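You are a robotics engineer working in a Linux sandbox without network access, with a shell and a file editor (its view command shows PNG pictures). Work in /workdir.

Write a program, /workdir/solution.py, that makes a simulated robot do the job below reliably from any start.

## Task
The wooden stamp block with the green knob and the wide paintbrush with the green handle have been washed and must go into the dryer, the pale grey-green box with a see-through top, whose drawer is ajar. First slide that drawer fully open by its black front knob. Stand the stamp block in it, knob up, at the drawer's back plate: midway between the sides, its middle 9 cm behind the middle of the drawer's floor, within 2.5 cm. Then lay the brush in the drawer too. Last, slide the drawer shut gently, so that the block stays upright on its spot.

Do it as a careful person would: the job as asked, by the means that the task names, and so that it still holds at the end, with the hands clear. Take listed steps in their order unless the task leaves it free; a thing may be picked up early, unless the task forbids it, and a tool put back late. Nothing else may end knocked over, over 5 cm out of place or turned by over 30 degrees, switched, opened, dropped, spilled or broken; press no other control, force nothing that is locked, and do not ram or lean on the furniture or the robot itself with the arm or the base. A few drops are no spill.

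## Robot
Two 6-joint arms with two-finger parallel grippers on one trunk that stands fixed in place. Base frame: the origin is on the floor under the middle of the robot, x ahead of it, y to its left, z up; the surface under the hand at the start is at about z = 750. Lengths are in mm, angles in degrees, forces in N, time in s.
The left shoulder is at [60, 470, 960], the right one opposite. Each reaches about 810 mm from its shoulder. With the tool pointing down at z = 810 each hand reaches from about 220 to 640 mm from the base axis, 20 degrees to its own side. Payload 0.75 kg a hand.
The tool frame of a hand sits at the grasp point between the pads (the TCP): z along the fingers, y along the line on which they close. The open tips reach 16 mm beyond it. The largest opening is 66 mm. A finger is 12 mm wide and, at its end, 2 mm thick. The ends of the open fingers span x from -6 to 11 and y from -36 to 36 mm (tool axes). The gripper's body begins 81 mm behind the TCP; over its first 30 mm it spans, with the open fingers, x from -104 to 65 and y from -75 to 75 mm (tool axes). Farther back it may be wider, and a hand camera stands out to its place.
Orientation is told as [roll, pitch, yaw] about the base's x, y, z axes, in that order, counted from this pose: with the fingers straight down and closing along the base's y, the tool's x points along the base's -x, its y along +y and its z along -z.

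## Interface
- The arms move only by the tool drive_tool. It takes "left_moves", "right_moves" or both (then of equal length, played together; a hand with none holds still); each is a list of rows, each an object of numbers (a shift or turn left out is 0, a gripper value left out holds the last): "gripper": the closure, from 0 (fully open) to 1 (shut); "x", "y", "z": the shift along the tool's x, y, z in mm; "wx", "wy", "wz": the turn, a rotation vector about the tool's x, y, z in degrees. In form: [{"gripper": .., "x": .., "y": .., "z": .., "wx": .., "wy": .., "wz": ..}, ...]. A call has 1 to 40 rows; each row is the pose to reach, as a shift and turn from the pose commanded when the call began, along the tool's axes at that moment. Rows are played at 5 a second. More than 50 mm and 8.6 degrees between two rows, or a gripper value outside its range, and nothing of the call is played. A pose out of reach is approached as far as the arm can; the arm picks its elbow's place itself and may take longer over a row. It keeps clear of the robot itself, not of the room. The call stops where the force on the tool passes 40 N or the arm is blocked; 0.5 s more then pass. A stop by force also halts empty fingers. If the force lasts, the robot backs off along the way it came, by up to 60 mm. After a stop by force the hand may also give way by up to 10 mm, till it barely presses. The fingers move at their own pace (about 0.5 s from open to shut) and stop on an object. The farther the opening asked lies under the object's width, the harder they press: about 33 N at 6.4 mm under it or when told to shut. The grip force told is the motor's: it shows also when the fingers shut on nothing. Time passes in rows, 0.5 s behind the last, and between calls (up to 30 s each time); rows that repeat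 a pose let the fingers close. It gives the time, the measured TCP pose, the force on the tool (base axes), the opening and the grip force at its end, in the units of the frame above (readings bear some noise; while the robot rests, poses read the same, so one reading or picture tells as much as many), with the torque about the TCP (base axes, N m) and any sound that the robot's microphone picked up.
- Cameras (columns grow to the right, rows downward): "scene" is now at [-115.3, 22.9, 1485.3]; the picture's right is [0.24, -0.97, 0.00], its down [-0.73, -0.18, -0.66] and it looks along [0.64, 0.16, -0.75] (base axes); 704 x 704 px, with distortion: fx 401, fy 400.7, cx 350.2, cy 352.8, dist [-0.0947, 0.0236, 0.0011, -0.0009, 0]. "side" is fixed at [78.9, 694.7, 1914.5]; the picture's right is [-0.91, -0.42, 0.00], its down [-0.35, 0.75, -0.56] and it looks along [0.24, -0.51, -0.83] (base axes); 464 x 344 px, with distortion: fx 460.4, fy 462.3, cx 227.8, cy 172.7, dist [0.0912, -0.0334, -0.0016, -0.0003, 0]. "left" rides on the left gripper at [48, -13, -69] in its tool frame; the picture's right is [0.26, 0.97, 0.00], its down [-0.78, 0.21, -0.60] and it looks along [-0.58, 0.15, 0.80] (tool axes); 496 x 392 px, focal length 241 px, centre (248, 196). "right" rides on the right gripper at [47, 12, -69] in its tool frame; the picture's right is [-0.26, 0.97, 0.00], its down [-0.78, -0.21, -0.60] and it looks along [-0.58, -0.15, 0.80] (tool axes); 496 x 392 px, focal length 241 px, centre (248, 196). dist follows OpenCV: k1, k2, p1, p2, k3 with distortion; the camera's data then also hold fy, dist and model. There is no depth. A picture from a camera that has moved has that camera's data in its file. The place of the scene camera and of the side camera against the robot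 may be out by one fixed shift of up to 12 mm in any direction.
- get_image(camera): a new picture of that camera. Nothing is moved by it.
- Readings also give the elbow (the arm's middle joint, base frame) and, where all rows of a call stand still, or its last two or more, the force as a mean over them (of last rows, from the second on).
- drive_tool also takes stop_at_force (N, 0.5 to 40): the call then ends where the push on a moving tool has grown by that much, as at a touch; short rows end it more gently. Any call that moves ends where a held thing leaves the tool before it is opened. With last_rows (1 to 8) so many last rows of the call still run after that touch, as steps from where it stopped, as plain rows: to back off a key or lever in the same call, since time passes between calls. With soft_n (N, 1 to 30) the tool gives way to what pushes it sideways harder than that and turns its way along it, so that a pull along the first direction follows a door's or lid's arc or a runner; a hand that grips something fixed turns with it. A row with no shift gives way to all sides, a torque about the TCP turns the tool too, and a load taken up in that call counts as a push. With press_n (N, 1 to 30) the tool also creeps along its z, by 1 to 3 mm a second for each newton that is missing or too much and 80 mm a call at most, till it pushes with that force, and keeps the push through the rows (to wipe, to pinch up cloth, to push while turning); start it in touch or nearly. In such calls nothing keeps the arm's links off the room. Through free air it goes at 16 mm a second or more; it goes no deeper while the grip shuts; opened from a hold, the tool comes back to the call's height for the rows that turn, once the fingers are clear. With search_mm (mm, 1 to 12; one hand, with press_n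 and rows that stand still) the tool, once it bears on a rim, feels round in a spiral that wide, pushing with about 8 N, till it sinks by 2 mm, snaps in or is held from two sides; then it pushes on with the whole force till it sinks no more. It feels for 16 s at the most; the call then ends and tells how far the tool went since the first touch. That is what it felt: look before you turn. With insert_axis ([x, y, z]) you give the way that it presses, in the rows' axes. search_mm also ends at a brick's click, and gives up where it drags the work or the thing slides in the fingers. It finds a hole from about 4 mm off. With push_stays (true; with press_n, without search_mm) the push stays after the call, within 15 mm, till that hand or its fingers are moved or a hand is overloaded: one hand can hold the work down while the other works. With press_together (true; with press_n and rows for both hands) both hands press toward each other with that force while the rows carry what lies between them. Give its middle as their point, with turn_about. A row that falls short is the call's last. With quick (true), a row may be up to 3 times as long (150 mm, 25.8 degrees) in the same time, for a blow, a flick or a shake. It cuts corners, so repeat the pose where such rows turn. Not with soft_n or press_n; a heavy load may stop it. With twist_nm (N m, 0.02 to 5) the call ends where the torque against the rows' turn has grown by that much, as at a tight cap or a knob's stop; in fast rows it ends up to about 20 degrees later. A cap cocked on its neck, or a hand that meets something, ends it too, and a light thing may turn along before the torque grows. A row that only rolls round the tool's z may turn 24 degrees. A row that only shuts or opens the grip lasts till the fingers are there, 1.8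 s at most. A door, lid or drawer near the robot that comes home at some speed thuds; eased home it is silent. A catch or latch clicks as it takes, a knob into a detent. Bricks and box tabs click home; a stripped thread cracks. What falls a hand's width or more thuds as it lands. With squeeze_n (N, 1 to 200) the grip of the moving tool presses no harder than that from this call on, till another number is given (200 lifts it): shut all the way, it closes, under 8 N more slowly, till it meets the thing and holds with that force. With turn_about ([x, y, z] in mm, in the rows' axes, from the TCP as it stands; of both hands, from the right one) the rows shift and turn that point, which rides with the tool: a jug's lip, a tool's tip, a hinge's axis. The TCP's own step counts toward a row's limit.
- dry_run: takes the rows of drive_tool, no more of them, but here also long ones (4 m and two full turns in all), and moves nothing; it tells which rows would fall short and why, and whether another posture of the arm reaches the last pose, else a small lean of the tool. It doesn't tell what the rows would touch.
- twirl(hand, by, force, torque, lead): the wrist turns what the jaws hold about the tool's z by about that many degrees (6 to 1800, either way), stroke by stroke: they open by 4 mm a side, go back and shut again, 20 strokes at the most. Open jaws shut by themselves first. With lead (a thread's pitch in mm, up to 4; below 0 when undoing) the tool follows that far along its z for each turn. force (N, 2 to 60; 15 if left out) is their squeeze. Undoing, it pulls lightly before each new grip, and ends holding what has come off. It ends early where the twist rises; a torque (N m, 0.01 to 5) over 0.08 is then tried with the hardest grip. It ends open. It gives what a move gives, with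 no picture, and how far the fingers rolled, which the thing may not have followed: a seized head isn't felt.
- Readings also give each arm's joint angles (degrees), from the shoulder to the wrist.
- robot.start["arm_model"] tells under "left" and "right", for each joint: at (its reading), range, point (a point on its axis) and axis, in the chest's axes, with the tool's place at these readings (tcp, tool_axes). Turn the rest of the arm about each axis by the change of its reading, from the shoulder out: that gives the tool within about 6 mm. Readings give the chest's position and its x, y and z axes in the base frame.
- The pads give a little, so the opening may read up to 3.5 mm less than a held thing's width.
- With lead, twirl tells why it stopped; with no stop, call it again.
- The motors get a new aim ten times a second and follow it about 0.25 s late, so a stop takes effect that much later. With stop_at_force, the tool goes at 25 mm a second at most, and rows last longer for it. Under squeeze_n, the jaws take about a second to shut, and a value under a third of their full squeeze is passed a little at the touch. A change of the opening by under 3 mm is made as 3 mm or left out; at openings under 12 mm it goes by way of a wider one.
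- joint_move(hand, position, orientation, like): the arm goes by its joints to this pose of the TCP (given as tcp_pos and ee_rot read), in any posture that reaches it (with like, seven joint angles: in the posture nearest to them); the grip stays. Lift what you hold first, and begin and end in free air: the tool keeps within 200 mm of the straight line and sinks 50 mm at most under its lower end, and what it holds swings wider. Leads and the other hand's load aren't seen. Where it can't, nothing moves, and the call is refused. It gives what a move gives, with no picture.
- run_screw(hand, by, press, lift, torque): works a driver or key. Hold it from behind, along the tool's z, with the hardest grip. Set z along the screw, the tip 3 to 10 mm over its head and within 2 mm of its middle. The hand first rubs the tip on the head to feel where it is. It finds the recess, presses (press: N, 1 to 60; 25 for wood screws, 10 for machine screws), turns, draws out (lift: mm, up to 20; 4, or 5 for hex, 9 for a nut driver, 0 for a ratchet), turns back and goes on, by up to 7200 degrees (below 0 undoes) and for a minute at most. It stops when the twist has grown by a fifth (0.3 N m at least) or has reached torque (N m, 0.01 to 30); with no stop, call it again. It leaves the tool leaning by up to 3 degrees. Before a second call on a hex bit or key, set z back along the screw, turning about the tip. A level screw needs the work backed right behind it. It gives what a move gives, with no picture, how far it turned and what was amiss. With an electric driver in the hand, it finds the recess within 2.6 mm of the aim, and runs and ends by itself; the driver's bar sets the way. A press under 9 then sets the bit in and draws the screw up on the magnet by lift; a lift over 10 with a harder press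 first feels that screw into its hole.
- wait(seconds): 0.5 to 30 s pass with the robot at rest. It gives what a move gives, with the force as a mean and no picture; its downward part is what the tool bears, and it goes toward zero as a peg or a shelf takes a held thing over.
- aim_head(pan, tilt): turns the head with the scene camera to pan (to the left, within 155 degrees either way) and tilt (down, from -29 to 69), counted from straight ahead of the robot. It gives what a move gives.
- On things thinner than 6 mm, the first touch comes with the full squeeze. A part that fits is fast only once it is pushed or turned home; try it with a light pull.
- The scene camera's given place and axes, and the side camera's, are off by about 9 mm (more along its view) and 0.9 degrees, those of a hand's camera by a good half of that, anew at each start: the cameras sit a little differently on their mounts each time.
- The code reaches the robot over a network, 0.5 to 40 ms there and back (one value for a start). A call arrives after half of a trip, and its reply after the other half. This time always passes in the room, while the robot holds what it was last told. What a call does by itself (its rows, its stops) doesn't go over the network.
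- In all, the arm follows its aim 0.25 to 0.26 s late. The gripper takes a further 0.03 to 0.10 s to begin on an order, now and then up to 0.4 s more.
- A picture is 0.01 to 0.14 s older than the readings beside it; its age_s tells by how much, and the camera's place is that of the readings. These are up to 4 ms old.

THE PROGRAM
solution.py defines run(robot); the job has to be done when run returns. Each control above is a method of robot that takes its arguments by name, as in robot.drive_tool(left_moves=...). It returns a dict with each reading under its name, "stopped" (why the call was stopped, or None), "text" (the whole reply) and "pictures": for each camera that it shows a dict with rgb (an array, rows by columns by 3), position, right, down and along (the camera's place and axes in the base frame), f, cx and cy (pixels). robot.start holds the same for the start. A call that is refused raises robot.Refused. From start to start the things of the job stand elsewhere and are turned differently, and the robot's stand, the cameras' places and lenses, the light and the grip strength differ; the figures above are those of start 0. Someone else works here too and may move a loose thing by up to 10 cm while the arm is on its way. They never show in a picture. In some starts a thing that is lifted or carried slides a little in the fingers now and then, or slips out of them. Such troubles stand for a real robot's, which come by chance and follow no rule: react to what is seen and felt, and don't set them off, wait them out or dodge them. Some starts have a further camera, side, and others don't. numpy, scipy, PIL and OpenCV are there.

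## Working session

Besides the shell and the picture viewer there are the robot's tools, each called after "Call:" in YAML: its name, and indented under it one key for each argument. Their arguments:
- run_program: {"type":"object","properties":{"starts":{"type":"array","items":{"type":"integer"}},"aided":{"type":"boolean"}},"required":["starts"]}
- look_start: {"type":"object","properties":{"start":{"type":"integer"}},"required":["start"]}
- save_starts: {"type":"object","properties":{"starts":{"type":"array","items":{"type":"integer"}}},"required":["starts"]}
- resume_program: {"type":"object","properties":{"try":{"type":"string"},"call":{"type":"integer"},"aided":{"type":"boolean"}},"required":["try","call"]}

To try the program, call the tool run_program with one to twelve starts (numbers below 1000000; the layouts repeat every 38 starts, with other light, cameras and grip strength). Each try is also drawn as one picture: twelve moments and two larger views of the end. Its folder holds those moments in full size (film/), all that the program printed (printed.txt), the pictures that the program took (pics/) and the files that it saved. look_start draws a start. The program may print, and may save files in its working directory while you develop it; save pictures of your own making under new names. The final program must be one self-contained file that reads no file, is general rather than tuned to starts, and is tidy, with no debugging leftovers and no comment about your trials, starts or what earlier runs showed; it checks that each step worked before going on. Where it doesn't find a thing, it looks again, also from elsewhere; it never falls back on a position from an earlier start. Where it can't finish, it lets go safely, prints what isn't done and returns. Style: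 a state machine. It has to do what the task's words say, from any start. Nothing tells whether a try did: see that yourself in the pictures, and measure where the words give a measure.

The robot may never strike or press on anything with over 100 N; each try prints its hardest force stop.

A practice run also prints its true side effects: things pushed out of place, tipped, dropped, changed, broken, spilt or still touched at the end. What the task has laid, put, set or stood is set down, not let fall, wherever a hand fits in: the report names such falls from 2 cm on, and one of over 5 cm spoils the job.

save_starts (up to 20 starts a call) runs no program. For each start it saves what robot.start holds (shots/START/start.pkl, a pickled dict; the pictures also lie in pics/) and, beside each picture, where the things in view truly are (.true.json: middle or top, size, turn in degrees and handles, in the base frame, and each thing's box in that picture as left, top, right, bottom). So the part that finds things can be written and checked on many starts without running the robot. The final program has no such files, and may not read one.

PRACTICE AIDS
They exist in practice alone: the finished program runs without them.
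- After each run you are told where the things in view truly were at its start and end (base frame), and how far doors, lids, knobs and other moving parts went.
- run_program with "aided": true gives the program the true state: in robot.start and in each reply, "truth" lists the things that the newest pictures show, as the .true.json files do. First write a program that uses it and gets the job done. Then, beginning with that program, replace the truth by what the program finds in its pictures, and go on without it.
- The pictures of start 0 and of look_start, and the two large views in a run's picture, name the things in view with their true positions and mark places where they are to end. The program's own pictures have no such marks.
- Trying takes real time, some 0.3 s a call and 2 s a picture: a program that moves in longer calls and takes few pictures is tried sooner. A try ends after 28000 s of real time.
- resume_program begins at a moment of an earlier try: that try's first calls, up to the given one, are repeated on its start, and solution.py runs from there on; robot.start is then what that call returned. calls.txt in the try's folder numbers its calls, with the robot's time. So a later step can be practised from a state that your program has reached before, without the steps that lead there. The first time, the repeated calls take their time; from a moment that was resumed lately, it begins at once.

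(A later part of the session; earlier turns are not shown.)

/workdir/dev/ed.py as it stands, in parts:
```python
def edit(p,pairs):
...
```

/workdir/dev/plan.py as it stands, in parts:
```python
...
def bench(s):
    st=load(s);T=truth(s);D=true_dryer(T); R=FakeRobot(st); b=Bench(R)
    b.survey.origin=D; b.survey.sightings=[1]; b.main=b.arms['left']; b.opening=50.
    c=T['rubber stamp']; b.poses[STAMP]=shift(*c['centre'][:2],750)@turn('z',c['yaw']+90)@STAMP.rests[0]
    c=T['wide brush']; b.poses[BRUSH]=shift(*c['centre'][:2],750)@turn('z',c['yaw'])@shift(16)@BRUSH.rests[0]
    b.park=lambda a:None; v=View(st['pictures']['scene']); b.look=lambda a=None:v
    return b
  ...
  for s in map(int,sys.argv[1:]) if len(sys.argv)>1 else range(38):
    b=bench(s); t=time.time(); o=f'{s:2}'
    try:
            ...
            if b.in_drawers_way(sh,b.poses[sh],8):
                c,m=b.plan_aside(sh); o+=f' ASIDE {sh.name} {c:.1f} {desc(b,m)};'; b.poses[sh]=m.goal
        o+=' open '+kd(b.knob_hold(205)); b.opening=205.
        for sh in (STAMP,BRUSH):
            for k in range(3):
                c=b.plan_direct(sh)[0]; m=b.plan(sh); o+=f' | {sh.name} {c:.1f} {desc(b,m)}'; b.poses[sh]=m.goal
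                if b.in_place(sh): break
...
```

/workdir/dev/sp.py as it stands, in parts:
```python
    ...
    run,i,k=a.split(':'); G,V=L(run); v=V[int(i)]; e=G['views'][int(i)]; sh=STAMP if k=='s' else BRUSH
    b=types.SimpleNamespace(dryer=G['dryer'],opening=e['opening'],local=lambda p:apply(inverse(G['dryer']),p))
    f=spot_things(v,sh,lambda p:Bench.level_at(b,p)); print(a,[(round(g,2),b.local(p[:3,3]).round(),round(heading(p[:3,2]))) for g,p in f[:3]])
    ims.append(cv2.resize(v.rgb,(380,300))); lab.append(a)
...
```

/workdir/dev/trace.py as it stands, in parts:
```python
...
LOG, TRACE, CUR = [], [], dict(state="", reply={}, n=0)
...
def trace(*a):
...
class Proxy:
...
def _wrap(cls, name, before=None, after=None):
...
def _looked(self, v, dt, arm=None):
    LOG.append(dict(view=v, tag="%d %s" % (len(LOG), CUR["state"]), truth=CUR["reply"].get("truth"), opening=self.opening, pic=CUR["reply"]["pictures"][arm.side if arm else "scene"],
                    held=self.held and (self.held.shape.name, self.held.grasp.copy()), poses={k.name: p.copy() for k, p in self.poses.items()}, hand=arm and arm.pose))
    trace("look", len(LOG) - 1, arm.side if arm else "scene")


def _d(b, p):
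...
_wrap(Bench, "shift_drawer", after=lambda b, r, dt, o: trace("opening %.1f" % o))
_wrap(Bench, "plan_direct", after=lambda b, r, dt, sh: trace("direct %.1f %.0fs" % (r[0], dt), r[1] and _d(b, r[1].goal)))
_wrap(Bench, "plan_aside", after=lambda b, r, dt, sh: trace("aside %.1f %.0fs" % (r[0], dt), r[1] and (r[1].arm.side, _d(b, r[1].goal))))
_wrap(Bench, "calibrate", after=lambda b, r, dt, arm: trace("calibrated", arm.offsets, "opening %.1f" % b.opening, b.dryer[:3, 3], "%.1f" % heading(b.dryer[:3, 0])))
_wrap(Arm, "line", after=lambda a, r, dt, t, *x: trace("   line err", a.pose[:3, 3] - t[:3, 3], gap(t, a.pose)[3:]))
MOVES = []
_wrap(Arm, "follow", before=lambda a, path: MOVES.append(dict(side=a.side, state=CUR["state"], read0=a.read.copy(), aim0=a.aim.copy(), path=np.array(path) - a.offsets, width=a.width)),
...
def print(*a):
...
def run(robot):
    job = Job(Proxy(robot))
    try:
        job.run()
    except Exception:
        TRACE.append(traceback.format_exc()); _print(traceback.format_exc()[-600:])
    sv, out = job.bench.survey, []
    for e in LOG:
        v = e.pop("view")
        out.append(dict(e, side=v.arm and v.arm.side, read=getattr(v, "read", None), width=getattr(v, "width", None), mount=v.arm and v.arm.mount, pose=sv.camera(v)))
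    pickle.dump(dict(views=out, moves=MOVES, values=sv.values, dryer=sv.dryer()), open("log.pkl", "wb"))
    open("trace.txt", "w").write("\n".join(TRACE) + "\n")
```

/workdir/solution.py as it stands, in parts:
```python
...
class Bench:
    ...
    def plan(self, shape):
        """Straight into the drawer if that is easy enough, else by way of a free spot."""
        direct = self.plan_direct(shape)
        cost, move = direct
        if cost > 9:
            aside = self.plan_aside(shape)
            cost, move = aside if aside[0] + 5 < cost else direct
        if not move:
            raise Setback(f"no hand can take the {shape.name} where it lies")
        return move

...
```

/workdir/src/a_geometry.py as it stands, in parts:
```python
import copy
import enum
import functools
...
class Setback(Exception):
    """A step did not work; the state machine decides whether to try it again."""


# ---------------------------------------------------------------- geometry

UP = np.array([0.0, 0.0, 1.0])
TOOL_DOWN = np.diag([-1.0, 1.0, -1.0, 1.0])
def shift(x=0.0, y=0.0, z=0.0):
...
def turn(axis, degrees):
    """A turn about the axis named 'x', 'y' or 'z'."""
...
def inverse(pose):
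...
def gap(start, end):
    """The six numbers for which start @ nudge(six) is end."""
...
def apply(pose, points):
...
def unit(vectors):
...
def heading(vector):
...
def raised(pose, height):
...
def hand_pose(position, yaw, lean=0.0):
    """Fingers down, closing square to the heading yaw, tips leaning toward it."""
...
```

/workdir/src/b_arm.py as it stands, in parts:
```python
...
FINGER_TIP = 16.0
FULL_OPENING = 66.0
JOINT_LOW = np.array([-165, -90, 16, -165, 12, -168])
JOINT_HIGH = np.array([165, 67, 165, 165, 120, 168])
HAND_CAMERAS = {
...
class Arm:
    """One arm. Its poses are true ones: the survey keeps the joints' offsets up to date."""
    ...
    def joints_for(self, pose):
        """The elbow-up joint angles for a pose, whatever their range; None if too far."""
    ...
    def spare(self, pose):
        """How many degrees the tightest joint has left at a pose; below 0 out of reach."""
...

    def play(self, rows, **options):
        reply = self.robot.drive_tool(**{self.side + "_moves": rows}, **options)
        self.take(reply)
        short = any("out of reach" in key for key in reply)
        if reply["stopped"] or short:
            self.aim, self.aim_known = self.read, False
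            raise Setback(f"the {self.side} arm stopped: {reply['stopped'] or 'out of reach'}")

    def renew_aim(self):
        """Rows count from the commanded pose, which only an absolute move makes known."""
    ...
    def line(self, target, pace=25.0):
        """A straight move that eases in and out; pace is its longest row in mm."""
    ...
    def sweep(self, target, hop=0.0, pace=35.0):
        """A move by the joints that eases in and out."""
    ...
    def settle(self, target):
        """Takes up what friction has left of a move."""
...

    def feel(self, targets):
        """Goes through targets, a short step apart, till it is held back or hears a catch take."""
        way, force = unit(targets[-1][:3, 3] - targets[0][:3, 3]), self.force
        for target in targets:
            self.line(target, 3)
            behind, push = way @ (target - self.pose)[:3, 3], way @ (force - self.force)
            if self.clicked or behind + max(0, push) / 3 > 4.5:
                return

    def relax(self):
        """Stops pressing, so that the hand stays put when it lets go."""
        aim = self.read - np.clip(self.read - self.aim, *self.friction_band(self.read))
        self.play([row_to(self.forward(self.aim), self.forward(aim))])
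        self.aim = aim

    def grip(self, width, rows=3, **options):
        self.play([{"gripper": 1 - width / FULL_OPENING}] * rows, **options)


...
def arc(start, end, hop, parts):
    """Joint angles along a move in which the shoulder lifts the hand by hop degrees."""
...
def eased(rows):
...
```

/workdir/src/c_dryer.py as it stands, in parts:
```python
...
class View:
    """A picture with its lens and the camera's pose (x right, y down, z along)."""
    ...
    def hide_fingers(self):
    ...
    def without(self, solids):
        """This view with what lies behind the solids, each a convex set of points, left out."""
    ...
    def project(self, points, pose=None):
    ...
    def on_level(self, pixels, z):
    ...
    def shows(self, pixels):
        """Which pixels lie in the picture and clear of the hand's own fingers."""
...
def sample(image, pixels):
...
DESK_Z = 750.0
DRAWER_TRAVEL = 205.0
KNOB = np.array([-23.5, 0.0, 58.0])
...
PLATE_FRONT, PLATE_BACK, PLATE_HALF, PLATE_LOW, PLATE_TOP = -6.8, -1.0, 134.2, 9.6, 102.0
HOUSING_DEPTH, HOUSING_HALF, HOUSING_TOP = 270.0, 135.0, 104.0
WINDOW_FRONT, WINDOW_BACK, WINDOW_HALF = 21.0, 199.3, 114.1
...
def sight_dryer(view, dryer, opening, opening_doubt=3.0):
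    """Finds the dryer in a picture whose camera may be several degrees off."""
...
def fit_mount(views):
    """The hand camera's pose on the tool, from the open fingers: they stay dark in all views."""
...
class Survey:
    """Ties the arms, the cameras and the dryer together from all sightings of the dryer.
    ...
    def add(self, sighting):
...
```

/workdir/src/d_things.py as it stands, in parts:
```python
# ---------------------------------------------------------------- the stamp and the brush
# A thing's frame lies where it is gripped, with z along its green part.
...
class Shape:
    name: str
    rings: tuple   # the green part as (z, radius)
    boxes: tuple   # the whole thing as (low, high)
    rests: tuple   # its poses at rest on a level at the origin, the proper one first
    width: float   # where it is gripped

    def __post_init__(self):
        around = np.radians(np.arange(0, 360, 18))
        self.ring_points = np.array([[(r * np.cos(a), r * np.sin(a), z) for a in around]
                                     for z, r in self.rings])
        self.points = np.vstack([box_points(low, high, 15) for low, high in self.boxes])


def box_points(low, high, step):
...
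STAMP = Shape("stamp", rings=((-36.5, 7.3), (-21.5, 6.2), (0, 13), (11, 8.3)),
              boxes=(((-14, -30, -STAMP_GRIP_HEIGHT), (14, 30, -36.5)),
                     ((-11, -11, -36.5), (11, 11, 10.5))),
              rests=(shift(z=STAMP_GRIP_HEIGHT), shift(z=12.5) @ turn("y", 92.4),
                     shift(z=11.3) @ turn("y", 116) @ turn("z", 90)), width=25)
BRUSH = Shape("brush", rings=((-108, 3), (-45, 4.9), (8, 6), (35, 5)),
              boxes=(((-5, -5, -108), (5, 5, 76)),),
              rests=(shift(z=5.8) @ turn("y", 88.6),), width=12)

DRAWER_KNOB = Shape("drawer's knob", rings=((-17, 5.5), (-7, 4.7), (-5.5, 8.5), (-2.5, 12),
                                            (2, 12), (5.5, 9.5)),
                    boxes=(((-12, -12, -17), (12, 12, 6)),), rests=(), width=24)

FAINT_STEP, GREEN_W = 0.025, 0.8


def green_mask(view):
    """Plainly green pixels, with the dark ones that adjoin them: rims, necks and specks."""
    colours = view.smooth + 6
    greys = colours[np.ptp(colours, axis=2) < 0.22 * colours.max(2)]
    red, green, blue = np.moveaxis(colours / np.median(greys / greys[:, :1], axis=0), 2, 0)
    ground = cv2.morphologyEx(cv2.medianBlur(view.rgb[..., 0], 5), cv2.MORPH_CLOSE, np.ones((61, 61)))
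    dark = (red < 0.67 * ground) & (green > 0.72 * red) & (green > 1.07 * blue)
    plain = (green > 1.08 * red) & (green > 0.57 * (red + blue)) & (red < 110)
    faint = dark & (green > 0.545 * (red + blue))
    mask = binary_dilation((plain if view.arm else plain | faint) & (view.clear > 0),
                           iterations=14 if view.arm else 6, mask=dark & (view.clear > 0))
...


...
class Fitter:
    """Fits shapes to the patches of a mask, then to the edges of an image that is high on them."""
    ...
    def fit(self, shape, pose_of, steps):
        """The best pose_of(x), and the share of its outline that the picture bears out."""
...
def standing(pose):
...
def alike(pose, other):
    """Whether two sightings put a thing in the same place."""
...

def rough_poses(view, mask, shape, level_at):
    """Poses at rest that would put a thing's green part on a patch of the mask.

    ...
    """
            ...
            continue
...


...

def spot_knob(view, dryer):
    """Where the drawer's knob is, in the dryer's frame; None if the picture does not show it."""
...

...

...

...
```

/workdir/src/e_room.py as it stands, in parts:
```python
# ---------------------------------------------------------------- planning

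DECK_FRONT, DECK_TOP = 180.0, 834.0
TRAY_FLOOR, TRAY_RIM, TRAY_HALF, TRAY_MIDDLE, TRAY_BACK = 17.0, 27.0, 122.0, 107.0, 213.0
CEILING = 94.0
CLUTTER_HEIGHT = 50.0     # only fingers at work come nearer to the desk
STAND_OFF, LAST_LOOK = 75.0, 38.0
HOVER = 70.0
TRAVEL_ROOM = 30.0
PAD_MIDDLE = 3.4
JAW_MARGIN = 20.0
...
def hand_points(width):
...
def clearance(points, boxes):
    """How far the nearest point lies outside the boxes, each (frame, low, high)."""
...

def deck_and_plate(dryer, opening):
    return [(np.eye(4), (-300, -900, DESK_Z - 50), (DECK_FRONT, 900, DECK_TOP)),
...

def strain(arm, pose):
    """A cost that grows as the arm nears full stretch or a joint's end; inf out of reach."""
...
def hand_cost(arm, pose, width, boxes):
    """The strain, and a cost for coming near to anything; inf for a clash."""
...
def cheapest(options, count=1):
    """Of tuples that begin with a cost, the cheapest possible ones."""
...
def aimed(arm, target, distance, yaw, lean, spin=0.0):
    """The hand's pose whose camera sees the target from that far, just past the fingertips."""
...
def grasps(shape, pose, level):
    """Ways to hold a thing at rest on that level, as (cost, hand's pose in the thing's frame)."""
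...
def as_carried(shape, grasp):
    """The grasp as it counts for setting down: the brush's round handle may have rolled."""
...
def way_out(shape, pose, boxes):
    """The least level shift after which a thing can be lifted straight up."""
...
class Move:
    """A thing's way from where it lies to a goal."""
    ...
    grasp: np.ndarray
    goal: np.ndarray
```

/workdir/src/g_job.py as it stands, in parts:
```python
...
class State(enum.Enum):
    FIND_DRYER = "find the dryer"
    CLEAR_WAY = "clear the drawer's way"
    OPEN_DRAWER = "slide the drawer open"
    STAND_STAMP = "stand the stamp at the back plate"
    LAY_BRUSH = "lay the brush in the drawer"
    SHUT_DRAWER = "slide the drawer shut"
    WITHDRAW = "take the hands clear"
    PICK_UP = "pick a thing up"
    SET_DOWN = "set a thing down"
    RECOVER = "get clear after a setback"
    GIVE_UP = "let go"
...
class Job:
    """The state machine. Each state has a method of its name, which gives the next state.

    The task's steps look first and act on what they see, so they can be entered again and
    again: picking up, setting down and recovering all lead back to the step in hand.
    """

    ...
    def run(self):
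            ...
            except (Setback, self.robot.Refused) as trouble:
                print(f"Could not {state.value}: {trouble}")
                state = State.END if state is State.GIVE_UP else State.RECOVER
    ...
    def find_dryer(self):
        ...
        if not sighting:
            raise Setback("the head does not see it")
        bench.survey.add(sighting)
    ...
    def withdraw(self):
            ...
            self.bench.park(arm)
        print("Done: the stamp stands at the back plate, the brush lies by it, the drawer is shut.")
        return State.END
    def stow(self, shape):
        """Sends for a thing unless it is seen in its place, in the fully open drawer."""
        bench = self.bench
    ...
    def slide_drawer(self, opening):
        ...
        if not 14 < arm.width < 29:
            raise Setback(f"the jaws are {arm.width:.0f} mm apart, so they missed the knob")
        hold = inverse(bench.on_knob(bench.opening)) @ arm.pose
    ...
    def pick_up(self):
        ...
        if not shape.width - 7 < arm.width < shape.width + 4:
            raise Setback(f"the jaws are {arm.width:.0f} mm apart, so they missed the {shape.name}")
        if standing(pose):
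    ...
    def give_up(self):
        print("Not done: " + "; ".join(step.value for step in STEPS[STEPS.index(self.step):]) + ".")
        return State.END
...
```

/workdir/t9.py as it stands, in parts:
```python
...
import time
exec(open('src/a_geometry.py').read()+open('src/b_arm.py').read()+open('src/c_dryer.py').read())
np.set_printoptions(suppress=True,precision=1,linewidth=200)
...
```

```bash
cd /workdir && cp -r src src_bak1 && cat > /tmp/e1.py <<'EOF'
import sys; sys.path.insert(0,'/workdir/dev')
from ed import edit
edit('a_geometry.py',[('''    """A step did not work; the state machine decides whether to try it again."""
''','''    """A step did not work; the state machine decides whether to try it again."""


class DryerLost(Setback):
    """The dryer is not where it was found."""
'''),
('import copy\n','''"""Stands the stamp and lays the brush in the dryer's drawer, then shuts it.

The head camera finds the dryer. A hand then looks at it from several postures, which gives the
dryer's place and the arm's own errors together. The stamp and the brush are found by fitting
their green parts to the hand camera's pictures. A state machine (Job) goes through the task's
steps; each step looks before it acts and after, and is entered again until its result is seen.

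Lengths are in mm and angles in degrees; poses are 4 x 4 matrices in the robot's base frame.
"""

import copy
''')])
edit('b_arm.py',[(('    def feel(self','    def relax'),'''    def feel(self, targets):
        """Goes through targets, a short step apart; tells whether something stopped it."""
        way, force = unit(targets[-1][:3, 3] - targets[0][:3, 3]), self.force
        for target in targets:
            self.line(target, 3)
            behind, push = way @ (target - self.pose)[:3, 3], way @ (force - self.force)
            if self.clicked or behind + max(0, push) / 3 > 4.5:
                return True
        return False

    def touch_down(self, target):
        """Lowers the hand till it, or what it holds, bears on the surface under it."""
        top = max(0, self.pose[2, 3] - target[2, 3])
        self.feel([raised(target, height) for height in np.arange(top - 3, -12, -3)])
        self.relax()

'''),
('''    def grip(self, width, rows=3, **options):
        self.play([{"gripper": 1 - width / FULL_OPENING}] * rows, **options)
''','''    def grip(self, width, rows=3):
        self.play([{"gripper": 1 - width / FULL_OPENING}] * rows)

    def holds(self, shape):
        return shape.width - 8 < self.width < shape.width + 5

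    def back_off(self):
        """Draws the hand back along its fingers, as far as its reach allows, and opens it."""
        targets = [self.pose @ shift(z=-STAND_OFF * part) for part in (1, 0.7, 0.4)]
        for target in [target for target in targets if self.spare(target) > 0][:1]:
            self.line(target, 16)
        self.grip(FULL_OPENING)
'''),
('''    def play(self, rows, **options):
        reply = self.robot.drive_tool(**{self.side + "_moves": rows}, **options)''','''    def play(self, rows):
        reply = self.robot.drive_tool(**{self.side + "_moves": rows})'''),
('FULL_OPENING = 66.0\n','FULL_OPENING = 66.0\nSTAND_OFF = 75.0\n')])
edit('d_things.py',[('# ---------------------------------------------------------------- the stamp and the brush','# ---------------------------------------------------------------- the stamp and the brush'),
('    boxes: tuple   # the whole thing as (low, high)','    boxes: tuple   # the whole thing as (low, high), its block or ferrule first'),
('boxes=(((-5, -5, -108), (5, 5, 76)),),','boxes=(((-4.5, -4.5, 36), (4.5, 4.5, 56)), ((-5, -5, -108), (5, 5, 76))),'),
('''width=12)

DRAWER''','''width=12)
DRAWER'''),
('''

FAINT_STEP, GREEN_W = 0.025, 0.8
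''','''FAINT_STEP = 0.025   # the least step, in the logarithm of a colour, that counts as an edge
'''),
('''    ground = cv2.morphologyEx(cv2.medianBlur(view.rgb[..., 0], 5), cv2.MORPH_CLOSE, np.ones((61, 61)))
''','''    ground = cv2.morphologyEx(cv2.medianBlur(view.rgb[..., 0], 5), cv2.MORPH_CLOSE,
                              np.ones((61, 61)))
'''),
(('def rough_poses','def spot_knob'),'''def rough_poses(view, mask, shape, bench):
    """Poses at rest in the work area that put a thing's green part on a patch of the mask."""
    count, labels = cv2.connectedComponents(cv2.dilate(mask, np.ones((5, 5))))
    for label, rest in itertools.product(range(1, count), shape.rests):
        pixels = np.argwhere((labels == label) & (mask > 0))[:, ::-1]
        middle = apply(rest, shape.ring_points.mean((0, 1)))
        place = view.on_level(pixels.mean(0), DESK_Z + middle[2])[0]
        if len(pixels) < 15 or not bench.in_work_area(place):
            continue
        level = bench.level_at(place)
        points = view.on_level(pixels, level + middle[2])[:, :2]
        spread, axes = np.linalg.eigh(np.cov(points.T))
        if 0.05 < np.sqrt(spread[1]) / np.ptp(shape.ring_points[..., 2]) < 1.5:
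            for yaw in heading(axes[:, 1]) + np.array([0] if standing(rest) else [0, 180]):
                yield shift(*points.mean(0), level) @ turn("z", yaw) @ shift(-middle[0]) @ rest


def colour_change(view, corners, hidden):
    """The mean change of colour across a box's outline; middling if little of it shows."""
    outline = cv2.convexHull(view.project(corners).astype(np.float32))[:, 0]
    sides = np.roll(outline, -1, 0) - outline
    pixels = outline + sides * np.linspace(0.1, 0.9, 12)[:, None, None]
    across = 2.5 * unit(sides)[:, ::-1] * (-1, 1)
    red, green, blue = (np.log((sample(colour, pixels + across) + 15)
                               / (sample(colour, pixels - across) + 15))
                        for colour in np.moveaxis(view.smooth, 2, 0))
    lengths = np.linalg.norm(sides, axis=1)
    weights = lengths * view.shows(pixels) * (sample(hidden, pixels) == 0)
    change, doubt = np.abs(blue - red) + 0.3 * np.abs(green), lengths.sum() + 1
    return ((change * weights).sum() + 0.2 * doubt) / (weights.sum() + doubt)


def spot_things(view, shape, bench, expected=()):
    """All poses that a picture suggests for a thing, as (grade, pose), the best first.

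    The green part gives the place; the block or the ferrule gives the turn and bears it out.
    """
    red, green, _ = np.moveaxis(np.log(view.rgb + np.float32(12)), 2, 0)
    fitter, found = Fitter(view, green_mask(view), 0.8 * green - red), []
    corners, hidden = box_points(*shape.boxes[0], np.inf), cv2.dilate(fitter.mask, np.ones((9, 9)))
    for start in [*rough_poses(view, fitter.mask, shape, bench), *expected]:
        pivot = (shift(*apply(start, shape.ring_points.mean((0, 1))))
                 @ turn("z", heading(start[:3, 2])))
        rest = inverse(pivot) @ start
        pose, grade = fitter.fit(
            shape, lambda x: pivot @ shift(*x[:2]) @ turn("z", x[2:].sum()) @ rest,
            (5, 5) if standing(start) else (8, 3, 4))
        poses = [pose @ turn("z", yaw) for yaw in np.arange(0, 180 if standing(pose) else 1, 1.5)]
        changes = [colour_change(view, apply(pose, corners), hidden) for pose in poses]
        grade += 0.05 * standing(pose) - 0.25 * max(0, 1 - max(changes) / 0.35)
        found.append((grade, poses[np.argmax(changes)]))
    return sorted(found, key=lambda entry: -entry[0])


''')])
edit('e_room.py',[('# ---------------------------------------------------------------- planning','# ---------------------------------------------------------------- room to move in'),
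('STAND_OFF, LAST_LOOK = 75.0, 38.0\n','LAST_LOOK = 38.0\n'),
(('def deck_and_plate','def strain'),'''def opaque_boxes(dryer, opening):
    """What can stand between a camera and a thing: the robot's deck, the drawer's front plate
    and the rim of the housing's window."""
    return [(np.eye(4), (-300, -900, DESK_Z - 50), (DECK_FRONT, 900, DECK_TOP)),
            (dryer, (PLATE_FRONT - opening, -PLATE_HALF, 0),
             (PLATE_BACK - opening, PLATE_HALF, PLATE_TOP)),
            (dryer, (0, -HOUSING_HALF, CEILING), (WINDOW_FRONT, HOUSING_HALF, HOUSING_TOP))]


def fixed_boxes(dryer, opening):
    """The robot's deck, the dryer with its drawer, and all that lies behind its window."""
    front, back = PLATE_BACK - opening, TRAY_BACK - DRAWER_TRAVEL
    return opaque_boxes(dryer, opening)[:2] + [
        (dryer, (0, -HOUSING_HALF, CEILING), (HOUSING_DEPTH, HOUSING_HALF, HOUSING_TOP)),
        (dryer, (back, -HOUSING_HALF, 0), (HOUSING_DEPTH, HOUSING_HALF, CEILING)),
        (dryer, (WINDOW_BACK, -2000, 0), (2000, 2000, 2000)),
        (dryer, (front, TRAY_HALF, 0), (1, PLATE_HALF, TRAY_RIM)),
        (dryer, (front, -PLATE_HALF, 0), (1, -TRAY_HALF, TRAY_RIM))]


'''),
('''    goal: np.ndarray''','''    goal: np.ndarray
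    origin: np.ndarray = None
    setbacks: int = 0''')])
EOF
python3 /tmp/e1.py && rm src/g_job.py && cat > src/f_work.py <<'EOF'
# ---------------------------------------------------------------- the workplace

STAMP_BEHIND_MIDDLE, STAMP_SLACK = 90.0, 16.0
SURE_GRADE, BACKED_GRADE, FAINT_GRADE = 0.72, 0.55, 0.3


class Bench:
    """What is known of the workplace, and the robot's ways of looking and moving in it."""

    def __init__(self, robot):
        self.robot = robot
        self.arms = {side: Arm(robot, side) for side in ("left", "right")}
        self.main = None          # the arm that works at the drawer
        self.held = None          # the Move under way
        self.forget()

    def forget(self):
        self.survey = Survey(self.arms)
        self.opening = None
        self.poses = {}           # by shape, where last seen or put
        self.templates = {}       # by calibrated arm, a view with open fingers

    # ---- places

    @property
    def dryer(self):
        return self.survey.dryer()

    def local(self, points):
        return apply(inverse(self.dryer), points)

    def tray(self, opening):
        """The middle of the drawer's floor."""
        return self.dryer @ shift(TRAY_MIDDLE - opening, 0, TRAY_FLOOR)

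    def on_knob(self, opening):
        return self.dryer @ shift(*KNOB) @ shift(-opening)

    def boxes(self, without=None, opening=None):
        if not self.survey.sightings:
            return []
        boxes = fixed_boxes(self.dryer, self.opening if opening is None else opening)
        return boxes + [(pose, *box) for shape, pose in self.poses.items() if shape is not without
                        for box in shape.boxes]

    def over_tray(self, point):
        along, across, _ = self.local(point)
        return abs(across) < PLATE_HALF and 0 < along + self.opening < TRAY_BACK + 15

    def level_at(self, point):
        return self.dryer[2, 3] + TRAY_FLOOR * self.over_tray(point)

    def in_work_area(self, point):
        along, across, _ = self.local(point)
        return self.over_tray(point) or (-650 < along < 20 and -520 < across < 200)

    def in_place(self, shape):
        pose = inverse(self.tray(self.opening)) @ self.poses[shape]
        if shape is STAMP:
            miss = np.hypot(pose[0, 3] - STAMP_BEHIND_MIDDLE, pose[1, 3])
            return standing(pose) and miss < STAMP_SLACK
        reach = np.abs(apply(pose, shape.points)[:, :2]).max(0)
        return (reach < (TRAY_BACK - TRAY_MIDDLE + 3, TRAY_HALF + 3)).all()

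    def in_drawers_way(self, shape, pose, margin):
        """Whether a thing on the desk lies where the drawer or the hand on its knob will go."""
        front = PLATE_FRONT - DRAWER_TRAVEL
        way = [(self.dryer, (front, -PLATE_HALF, -20), (0, PLATE_HALF, 200))]
        if shape is STAMP:
            way.append((self.dryer, (front - 35, -35, -20), (0, 35, 200)))
        points = apply(pose, shape.points)
        return (not self.over_tray(pose[:3, 3]) and self.local(points)[:, 0].min() < -self.opening
                and clearance(points, way) < margin)

    def shift_drawer(self, opening):
        """Notes how far the drawer is open, and moves what lies in it along."""
        opening = np.clip(opening, 0, DRAWER_TRAVEL)
        for shape, pose in self.poses.items():
            if self.over_tray(pose[:3, 3]):
                self.poses[shape] = shift(*self.dryer[:3, 0] * (self.opening - opening)) @ pose
        self.opening = opening

    # ---- moving

    def travel(self, arm, target, pace=35.0):
        """Moves through free air, in as low an arc as keeps clear."""
        if not arm.aim_known:
            arm.renew_aim()
        points, boxes = hand_points(round(arm.width)), self.boxes()
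        if self.held and self.held.arm is arm:
            points = np.vstack([points, apply(inverse(self.held.grasp), self.held.shape.points)])
        boxes.append((np.eye(4), (-2000, -2000, 0), (2000, 2000, DESK_Z + CLUTTER_HEIGHT - 20)))

        def is_clear(rise, drop, hop):
            ends = raised(arm.pose, rise), raised(target, drop)
            if arm.spare(ends[1]) < 0 or (rise and arm.spare(ends[0]) < 0):
                return False
            first = arm.joints_for(ends[0]) if rise else arm.joints
            path = arc(first, arm.joints_for(ends[1]), hop, np.r_[0, eased(40)])
            hands = [arm.pose, *map(arm.forward, path), target]
            room = np.array([clearance(apply(hand, points), boxes) for hand in hands])
            gone, left = (np.linalg.norm(np.array(hands)[:, :3, 3] - hand[:3, 3], axis=1)
                          for hand in (arm.pose, target))
            near_ends = np.minimum(room[0] + gone / 8, room[-1] + left / 8) - 4
            return (room >= np.minimum(near_ends, TRAVEL_ROOM)).all()

        ways = itertools.product((0, 35, 70), (0, 35), (0, 3, 6, 10, 15, 22))
        for rise, drop, hop in sorted(ways, key=lambda way: np.dot(way, (1, 1, 5))):
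            if is_clear(rise, drop, hop):
                break
        else:
            raise Setback(f"there is no clear way for the {arm.side} hand")
        if rise:
            arm.line(raised(arm.pose, rise), 16)
        arm.sweep(raised(target, drop), hop, pace)
        if drop:
            arm.line(target, 16)

    def park(self, *arms):
        for arm in arms or self.arms.values():
            rest = hand_pose(arm.shoulder + (190, -arm.mirror * 50, 110), 0)
            if np.linalg.norm(arm.pose[:3, 3] - rest[:3, 3]) > 40:
                self.travel(arm, rest)

    def take_turn(self, arm):
        """Gets the other arm out of the way, and this one ready."""
        self.park(*(other for other in self.arms.values() if other is not arm))
        if arm not in self.templates:
            before = inverse(self.dryer)
            self.calibrate(arm)
            if arm is not self.main:
                self.poses = {shape: self.dryer @ before @ self.poses[shape]
                              for shape in self.poses}

    # ---- looking

    def look(self, arm=None):
        camera = arm.side if arm else "scene"
        view = View(self.robot.get_image(camera=camera)["pictures"][camera], arm)
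        view.pose = self.survey.camera(view)
        if arm in self.templates:
            view.hide_fingers()
        return view

    def head_views(self):
        """Pictures from the head: as it stands, then turned elsewhere."""
        yield self.look()
        for pan, tilt in ((5, 52), (30, 45), (-20, 50)):
            self.robot.aim_head(pan=pan, tilt=tilt)
            yield self.look()

    def survey_poses(self, arm):
        """Poses of the hand from which its camera faces the dryer's front."""
        knob, facing, poses = self.on_knob(self.opening)[:3, 3], heading(self.dryer[:3, 0]), []
        for distance in (280, 340, 400, 470, 550):
            for yaw, lean, spin in itertools.product((0, -20, 20, -40, 40, 60), (25, 10, 40, 50),
                                                     (0, -20, 20)):
                pose = aimed(arm, knob, distance, facing + yaw, lean, spin)
                if (strain(arm, pose) < 4 and pose[2, 3] > DESK_Z + 150
                        and clearance(apply(pose, hand_points(FULL_OPENING)), self.boxes()) > 50):
                    poses.append(pose)
            if len(poses) > 24 and distance > 300:
                break
        if not poses:
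            raise Setback(f"the {arm.side} hand cannot get a view of the dryer")
        return poses

    def calibrate(self, arm):
        """Looks at the dryer from postures as unlike as may be, to learn the arm's errors."""
        poses = self.survey_poses(arm)
        postures = np.array([arm.joints_for(pose) for pose in poses])
        index, unlike = np.linalg.norm(postures - arm.joints, axis=1).argmin(), np.inf
        views, seen = [], 0
        while seen < 4 or len(views) < 5:
            if len(views) > 10:
                raise DryerLost(f"the {arm.side} camera does not make out the dryer")
            self.travel(arm, poses[index])
            views.append(self.look(arm))
            unlike = np.minimum(unlike, np.linalg.norm(postures - postures[index], axis=1))
            index = unlike.argmax()
            if len(views) == 5:
                arm.mount = fit_mount(views)
            for view in views if len(views) == 5 else views[5:][-1:]:
                view.hide_fingers()
                view.pose = self.survey.camera(view)
                sighting = sight_dryer(view, self.dryer, self.opening, 3 if seen else 8)
                if sighting:
                    self.survey.add(sighting)
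                    self.opening += (sighting.opening - self.opening) / (seen + 1)
                    seen += 1
        self.templates[arm] = views[0]

    def tour(self, points, count=2):
        """Pictures of the points from the main hand, each from another side."""
        arm, middle, options = self.main, points.mean(0), []
        template, blockers = self.templates[arm], opaque_boxes(self.dryer, self.opening)
        for distance, yaw, lean in itertools.product((190, 250, 320, 400), range(0, 360, 20),
                                                     (-15, 0, 15, 30, 45)):
            pose = aimed(arm, middle, distance, yaw, lean)
            cost = strain(arm, pose)
            if cost < np.inf:
                camera = pose @ arm.mount
                sight = np.linspace(middle + 25 * unit(camera[:3, 3] - middle), camera[:3, 3], 40)
                cost += (distance / 60 + (lean / 20) ** 2 + max(0, 12 - clearance(sight, blockers))
                         + np.linalg.norm(arm.joints_for(pose) - arm.joints) / 60
                         + 12 * (1 - template.shows(template.project(points, camera)).mean()))
                options.append((cost, pose))
        chosen = []
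        for _, pose in cheapest(options, len(options)):
            body = apply(pose, hand_points(FULL_OPENING))
            if (len(chosen) < count
                    and all(np.linalg.norm(gap(pose, other)[3:]) > 35 for other in chosen)
                    and body[:, 2].min() > DESK_Z + CLUTTER_HEIGHT + 25
                    and clearance(body, self.boxes()) > 25):
                chosen.append(pose)
                self.travel(arm, pose)
                yield self.look(arm)

    def measure_opening(self):
        """Sees how far the drawer is open: from where the hand is, else from elsewhere."""
        way = np.array([self.on_knob(self.opening + more)[:3, 3] for more in (-40, 0, 20)])
        for view in itertools.chain([self.look(self.main)], self.tour(way)):
            knob = spot_knob(view, self.dryer)
            if knob is not None and abs(knob[1]) < 12:
                return self.shift_drawer(KNOB[0] - knob[0])
        raise DryerLost("the drawer's knob is not to be seen")

    def face_knob(self, hold):
        """Brings the hand before the knob, and sees how far the drawer is open."""
        self.take_turn(self.main)
        self.travel(self.main, self.on_knob(self.opening) @ hold @ shift(z=-STAND_OFF))
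        self.measure_opening()

    def sightings(self, view, shape, expected=()):
        """The thing's possible poses, leaving out the parts of the picture that may hide it."""
        top = self.dryer[2, 3] + apply(shape.rests[0], shape.points)[:, 2].max()
        solids = [np.maximum(apply(frame, box_points(low, high, 25)), (-np.inf, -np.inf, top))
                  for frame, low, high in opaque_boxes(self.dryer, self.opening)]
        return spot_things(view.without(solids), shape, self, expected)

    def spot(self, view, shape, earlier):
        """Notes the thing's pose if a hand's picture shows it clearly, or as an earlier one did.

        Less clear sightings are added to the earlier ones.
        """
        found = self.sightings(view, shape, earlier[-3:])
        backed = [(grade + (SURE_GRADE - BACKED_GRADE) * any(alike(pose, old) for old in earlier),
                   pose) for grade, pose in found]
        earlier += [pose for grade, pose in found[:1] if grade > BACKED_GRADE]
        grade, pose = max(backed, key=lambda entry: entry[0], default=(0, None))
        if grade < SURE_GRADE:
            return False
        if standing(pose) and pose[:3, 0] @ self.poses.get(shape, pose)[:3, 0] < 0:
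            pose = pose @ turn("z", 180)
        self.poses[shape] = pose
        return True

    def guesses(self, shape):
        """Places worth a close look: where the thing was, what the head sees, then all over."""
        if shape in self.poses:
            yield apply(self.poses[shape], shape.points)
        self.park()
        for view in itertools.islice(self.head_views(), 2):
            tried = []
            for grade, pose in self.sightings(view, shape):
                if grade > FAINT_GRADE and len(tried) < 2 and all(
                        np.linalg.norm(pose[:3, 3] - other) > 100 for other in tried):
                    tried.append(pose[:3, 3])
                    yield apply(pose, shape.points)
        patch = box_points((-90, -90, 0), (90, 90, 1), 45)
        for along, across in itertools.product((-330, -110), (30, -170, -370)):
            yield apply(self.dryer @ shift(along, across), patch)

    def find(self, shape):
        """Gets a close view of a thing, and gives its pose."""
        self.take_turn(self.main)
        earlier = [self.poses[shape]] if shape in self.poses else []
        for points in self.guesses(shape):
            if any(self.spot(view, shape, earlier) for view in self.tour(points)):
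                return self.poses[shape]
        self.poses.pop(shape, None)
        raise Setback(f"the {shape.name} is not to be found")

    def confirm(self, arm, shape):
        """Checks that a thing still lies where it was, and gives its pose as seen from here."""
        before = self.poses[shape]
        if not self.spot(self.look(arm), shape, [before]):
            raise Setback(f"the {shape.name} is no longer there")
        pose = self.poses[shape]
        if not alike(before, pose):
            raise Setback(f"the {shape.name} has moved")
        if standing(pose):
            pose[:3, :3] = before[:3, :3]
        return pose
EOF
cat > src/g_plan.py <<'EOF'
# ---------------------------------------------------------------- planning

STAMP_AIM = 85.0   # behind the floor's middle: the block keeps a little off the back plate
FREE_DESK = np.array([(-430, -420), (-140, 115)])   # in the dryer's frame: where to put things by


class Planner:
    """Chooses the hands' holds, and the places to which things are taken."""

    def __init__(self, bench):
        self.bench = bench
        self.failed = []   # poses of a hand at which taking or putting a thing did not work

    def goals(self, shape):
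        """The thing's poses in the open drawer, as (cost, pose)."""
        tray = self.bench.tray(DRAWER_TRAVEL)
        if shape is STAMP:
            return [(abs(skew) / 5, tray @ shift(STAMP_AIM - abs(skew) / 2)
                     @ turn("z", yaw + skew) @ STAMP.rests[0])
                    for yaw in (0, 180) for skew in (0, -12, 12)]
        stamp, goals = tray @ shift(STAMP_AIM) @ STAMP.rests[0], []
        boxes = (fixed_boxes(self.bench.dryer, DRAWER_TRAVEL)
                 + [(stamp, *box) for box in STAMP.boxes])
        for along, across, yaw in itertools.product((-40, -15, 0), (0, -45, 45), range(0, 360, 15)):
            pose = tray @ shift(along, across) @ turn("z", yaw) @ shift(16) @ BRUSH.rests[0]
            room = clearance(apply(pose, BRUSH.points), boxes)
            if room > 14:
                goals.append((max(0, 28 - room) ** 2 / 50, pose))
        return goals

    def free_spots(self, shape):
        """Poses on bare desk, as (cost, pose), that are out of the way of everything."""
        bench, (low, high), spots = self.bench, FREE_DESK, []
        bench.park()
        view, boxes = bench.look(), bench.boxes(shape)
        red, green, blue = np.moveaxis(view.smooth + 6, 2, 0)
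        odd = ((blue > 0.55 * red) | (green > 0.8 * red)) & (view.smooth.max(2) > 75)
        odd = cv2.morphologyEx(odd.astype(np.uint8), cv2.MORPH_OPEN, np.ones((7, 7)))
        around = np.array([(x, y, DESK_Z) for x in (-20, 20) for y in (-20, 20)])
        for along, across, yaw in itertools.product(*map(range, low, high, (30, 30)),
                                                    range(0, 360 if shape is BRUSH else 180, 30)):
            pose = bench.dryer @ shift(along, across) @ turn("z", yaw) @ shape.rests[0]
            points = apply(pose, shape.points)
            flat = bench.local(points)[:, :2]
            edge = min((flat - low).min(), (high - flat).min())
            if edge < 0 or bench.over_tray(pose[:3, 3]) or bench.in_drawers_way(shape, pose, 25):
                continue
            room = min(clearance(points, boxes), points[:, 0].min() - DECK_FRONT)
            near = view.project(points[:, None] * (1, 1, 0) + around)
            if room > 25 and not sample(odd, near).any():
                spots.append((max(0, 60 - room) / 20 + max(0, 30 - edge) / 20, pose))
        return spots

    def site_cost(self, arm, shape, hand, step, boxes):
        """The cost of taking or putting a thing with the hand there, with the ways in and out."""
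        cost = hand_cost(arm, hand, shape.width + JAW_MARGIN, boxes)
        if cost < np.inf:
            cost += (strain(arm, hand @ shift(z=-STAND_OFF))
                     + hand_cost(arm, shift(*step) @ raised(hand, HOVER), shape.width, boxes)) / 3
            cost += 4 * sum(np.linalg.norm(gap(hand, other)) < 22 for other in self.failed)
        return cost

    def picks(self, arm, shape, count):
        """The cheapest ways to pick a thing up where it lies, as (cost, grasp)."""
        pose, boxes = self.bench.poses[shape], self.bench.boxes(shape)
        step, level = way_out(shape, pose, boxes), self.bench.level_at(pose[:3, 3])
        return cheapest(((cost + self.site_cost(arm, shape, pose @ grasp, step, boxes), grasp)
                         for cost, grasp in grasps(shape, pose, level)), count)

    def best_move(self, arm, shape, picks, goals, boxes):
        """The cheapest (cost, Move) from the ways to pick a thing up and the goals."""
        rough = []
        for pick_cost, grasp in picks:
            carried = as_carried(shape, grasp)
            for index, (goal_cost, goal) in enumerate(goals):
                cost, hand = pick_cost + goal_cost, goal @ carried
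                rough.append((cost + strain(arm, hand), cost, grasp, index, hand))
        best, steps = (np.inf, None), {}
        for least, cost, grasp, index, hand in cheapest(rough, 2000):
            if least >= best[0]:
                break
            if index not in steps:
                steps[index] = way_out(shape, goals[index][1], boxes)
            cost += self.site_cost(arm, shape, hand, steps[index], boxes)
            if cost < best[0]:
                best = cost, Move(arm, shape, grasp, goals[index][1])
        return best

    def direct(self, shape):
        """The cheapest (cost, Move) into the drawer."""
        arm = self.bench.main
        picks = self.picks(arm, shape, 300 if shape is STAMP else 30)
        return self.best_move(arm, shape, picks, self.goals(shape), self.bench.boxes(shape))

    def aside(self, shape):
        """The cheapest (cost, Move) to a free spot, counting the way on from there."""
        bench, goals, plans = self.bench, self.goals(shape), []
        later = bench.boxes(shape, DRAWER_TRAVEL)
        holds = cheapest(grasps(shape, shape.rests[0], 0), 400 if shape is STAMP else 30)
        onward = cheapest(((self.best_move(bench.main, shape, [hold], goals, later)[0], hold[1])
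                           for hold in holds), 10)
        spots = cheapest(((self.best_move(bench.main, shape, onward, [spot], later)[0], spot[1])
                          for spot in self.free_spots(shape)), 400)
        for arm in bench.arms.values():
            cost, move = self.best_move(arm, shape, self.picks(arm, shape, 16), spots,
                                        bench.boxes(shape))
            plans.append((cost + 2 * (arm is not bench.main), move))
        return min(plans, key=lambda plan: plan[0])

    def stowing(self, shape):
        """Straight into the drawer if that is easy enough, else by way of a free spot."""
        cost, move = self.direct(shape)
        if cost > 9:
            aside_cost, aside = self.aside(shape)
            return aside if aside_cost + 5 < cost else move
        return move

    def knob_hold(self, opening):
        """The hand's pose on the knob, in the knob's frame, that serves up to that opening."""
        bench, options = self.bench, []
        things = [(pose, *box) for shape, pose in bench.poses.items()
                  if not bench.over_tray(pose[:3, 3]) for box in shape.boxes]
        for lean, roll in itertools.product(range(15, 60, 5), range(-50, 51, 10)):
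            hold = turn("x", roll) @ hand_pose((0, 0, 0), 0, lean) @ shift(-PAD_MIDDLE, 0, -2)
            cost = ((lean - 28) / 15) ** 2 + (roll / 25) ** 2
            for place in np.linspace(bench.opening, opening, 3):
                pose, boxes = bench.on_knob(place) @ hold, fixed_boxes(bench.dryer, place) + things
                cost += (hand_cost(bench.main, pose, DRAWER_KNOB.width + JAW_MARGIN, boxes)
                         + strain(bench.main, pose @ shift(z=-STAND_OFF)) / 3)
            options.append((cost, hold))
        if not cheapest(options):
            raise Setback("the hand cannot work the drawer's knob")
        return cheapest(options)[0][1]
EOF
cat > src/h_job.py <<'EOF'
# ---------------------------------------------------------------- the job

class State(enum.Enum):
    FIND_DRYER = "find the dryer"
    CLEAR_WAY = "clear the drawer's way"
    OPEN_DRAWER = "slide the drawer open"
    STAND_STAMP = "stand the stamp at the back plate"
    LAY_BRUSH = "lay the brush in the drawer"
    SHUT_DRAWER = "slide the drawer shut"
    CHECK_STAMP = "see that the stamp still stands"
    WITHDRAW = "take the hands clear"
    PICK_UP = "pick a thing up"
    SET_DOWN = "set a thing down"
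    RECOVER = "get clear after a setback"
    GIVE_UP = "let go"
    END = "end"


STEPS = list(State)[:list(State).index(State.WITHDRAW) + 1]
MOST_VISITS = 14


class Job:
    """The state machine. Each state has a method of its name, which gives the next state.

    The task's steps look first and act on what they see, so they can be entered again and
    again: picking up, setting down and recovering all lead back to the step in hand.
    """

    def __init__(self, robot):
        self.robot, self.bench = robot, Bench(robot)
        self.planner = Planner(self.bench)
        self.step = State.FIND_DRYER
        self.move = None        # the Move that is to be made next
        self.pull_hold = None   # how the knob was held to open the drawer
        self.open_at = None     # the opening seen with the drawer at its stop
        self.dropped = set()    # things that have slipped out and not been set down since

    def run(self):
        state, visits = self.step, dict.fromkeys(State, 0)
        while state is not State.END:
            visits[state] += 1
            if state in STEPS:
                self.step = state
            if visits[state] > MOST_VISITS:
                state = State.GIVE_UP
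            try:
                state = getattr(self, state.name.lower())()
            except (Setback, self.robot.Refused) as trouble:
                print(f"Could not {state.value}: {trouble}")
                if isinstance(trouble, DryerLost):
                    self.step = State.FIND_DRYER
                state = State.END if state is State.GIVE_UP else State.RECOVER

    # ---- the task's steps

    def find_dryer(self):
        bench = self.bench
        bench.park()
        bench.forget()
        sighting = next(filter(None, map(search_dryer, bench.head_views())), None)
        if not sighting:
            raise Setback("the head does not see it")
        bench.survey.add(sighting)
        bench.opening = sighting.opening
        bench.main = min(bench.arms.values(),
                         key=lambda arm: np.linalg.norm(arm.shoulder - bench.dryer[:3, 3]))
        sighting.view.pose = bench.survey.camera(sighting.view)
        for shape in (STAMP, BRUSH):
            for grade, pose in bench.sightings(sighting.view, shape)[:1]:
                if grade > FAINT_GRADE:
                    bench.poses[shape] = pose
        return State.CLEAR_WAY

    def clear_way(self):
        for shape in (BRUSH, STAMP):
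            if self.bench.in_drawers_way(shape, self.bench.find(shape), 8):
                return self.send_for(shape, self.planner.aside(shape)[1])
        return State.OPEN_DRAWER

    def open_drawer(self):
        self.pull_hold = self.planner.knob_hold(DRAWER_TRAVEL)
        stopped = self.slide_drawer(DRAWER_TRAVEL, self.pull_hold)
        if self.bench.opening < DRAWER_TRAVEL - (10 if stopped else 3):
            raise Setback(f"it stands only {self.bench.opening:.0f} mm open")
        self.open_at = self.bench.opening
        return State.STAND_STAMP

    def stand_stamp(self):
        return self.stow(STAMP) or State.LAY_BRUSH

    def lay_brush(self):
        return self.stow(BRUSH) or State.SHUT_DRAWER

    def shut_drawer(self):
        bench = self.bench
        if bench.opening > self.open_at - 10:
            bench.find(STAMP)
            if not bench.in_place(STAMP):
                return State.STAND_STAMP
        self.slide_drawer(0, self.planner.knob_hold(0))
        if bench.opening > 3:
            raise Setback(f"it still stands {bench.opening:.0f} mm open")
        return State.CHECK_STAMP

    def check_stamp(self):
        bench = self.bench
        earlier = [bench.poses[STAMP]]
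        for view in bench.tour(apply(earlier[0], STAMP.points), 3):
            if bench.spot(view, STAMP, earlier):
                break
        return State.WITHDRAW

    def withdraw(self):
        self.bench.park()
        print("Done: the stamp stands at the back plate, the brush lies by it, the drawer is shut.")
        return State.END

    def stow(self, shape):
        """Sends for a thing unless it is seen in its place, in the fully open drawer."""
        bench = self.bench
        bench.face_knob(self.pull_hold)
        if bench.opening < self.open_at - 5:
            return State.CLEAR_WAY
        bench.find(shape)
        if bench.in_place(shape) and shape not in self.dropped:
            return None
        return self.send_for(shape, self.planner.stowing(shape))

    def send_for(self, shape, move):
        if not move:
            raise Setback(f"no hand can take the {shape.name} where it lies")
        self.move = move
        return State.PICK_UP

    def slide_drawer(self, opening, hold):
        """Slides the drawer by its knob to one of its ends; tells whether the end was felt."""
        bench, arm = self.bench, self.bench.main
        bench.face_knob(hold)
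        way, hand = 1 if opening else -1, bench.on_knob(bench.opening) @ hold
        arm.grip(DRAWER_KNOB.width + JAW_MARGIN)
        arm.line(hand @ shift(z=-LAST_LOOK), 16)
        arm.line(hand, 8)
        arm.settle(hand)
        arm.grip(0, 4)
        if not arm.holds(DRAWER_KNOB):
            raise Setback(f"the jaws are {arm.width:.0f} mm apart, so they missed the knob")
        hold = inverse(bench.on_knob(bench.opening)) @ arm.pose
        try:
            for short, pace in ((20, 10), (3, 3)):
                if way * (opening - bench.opening) > short + 5:
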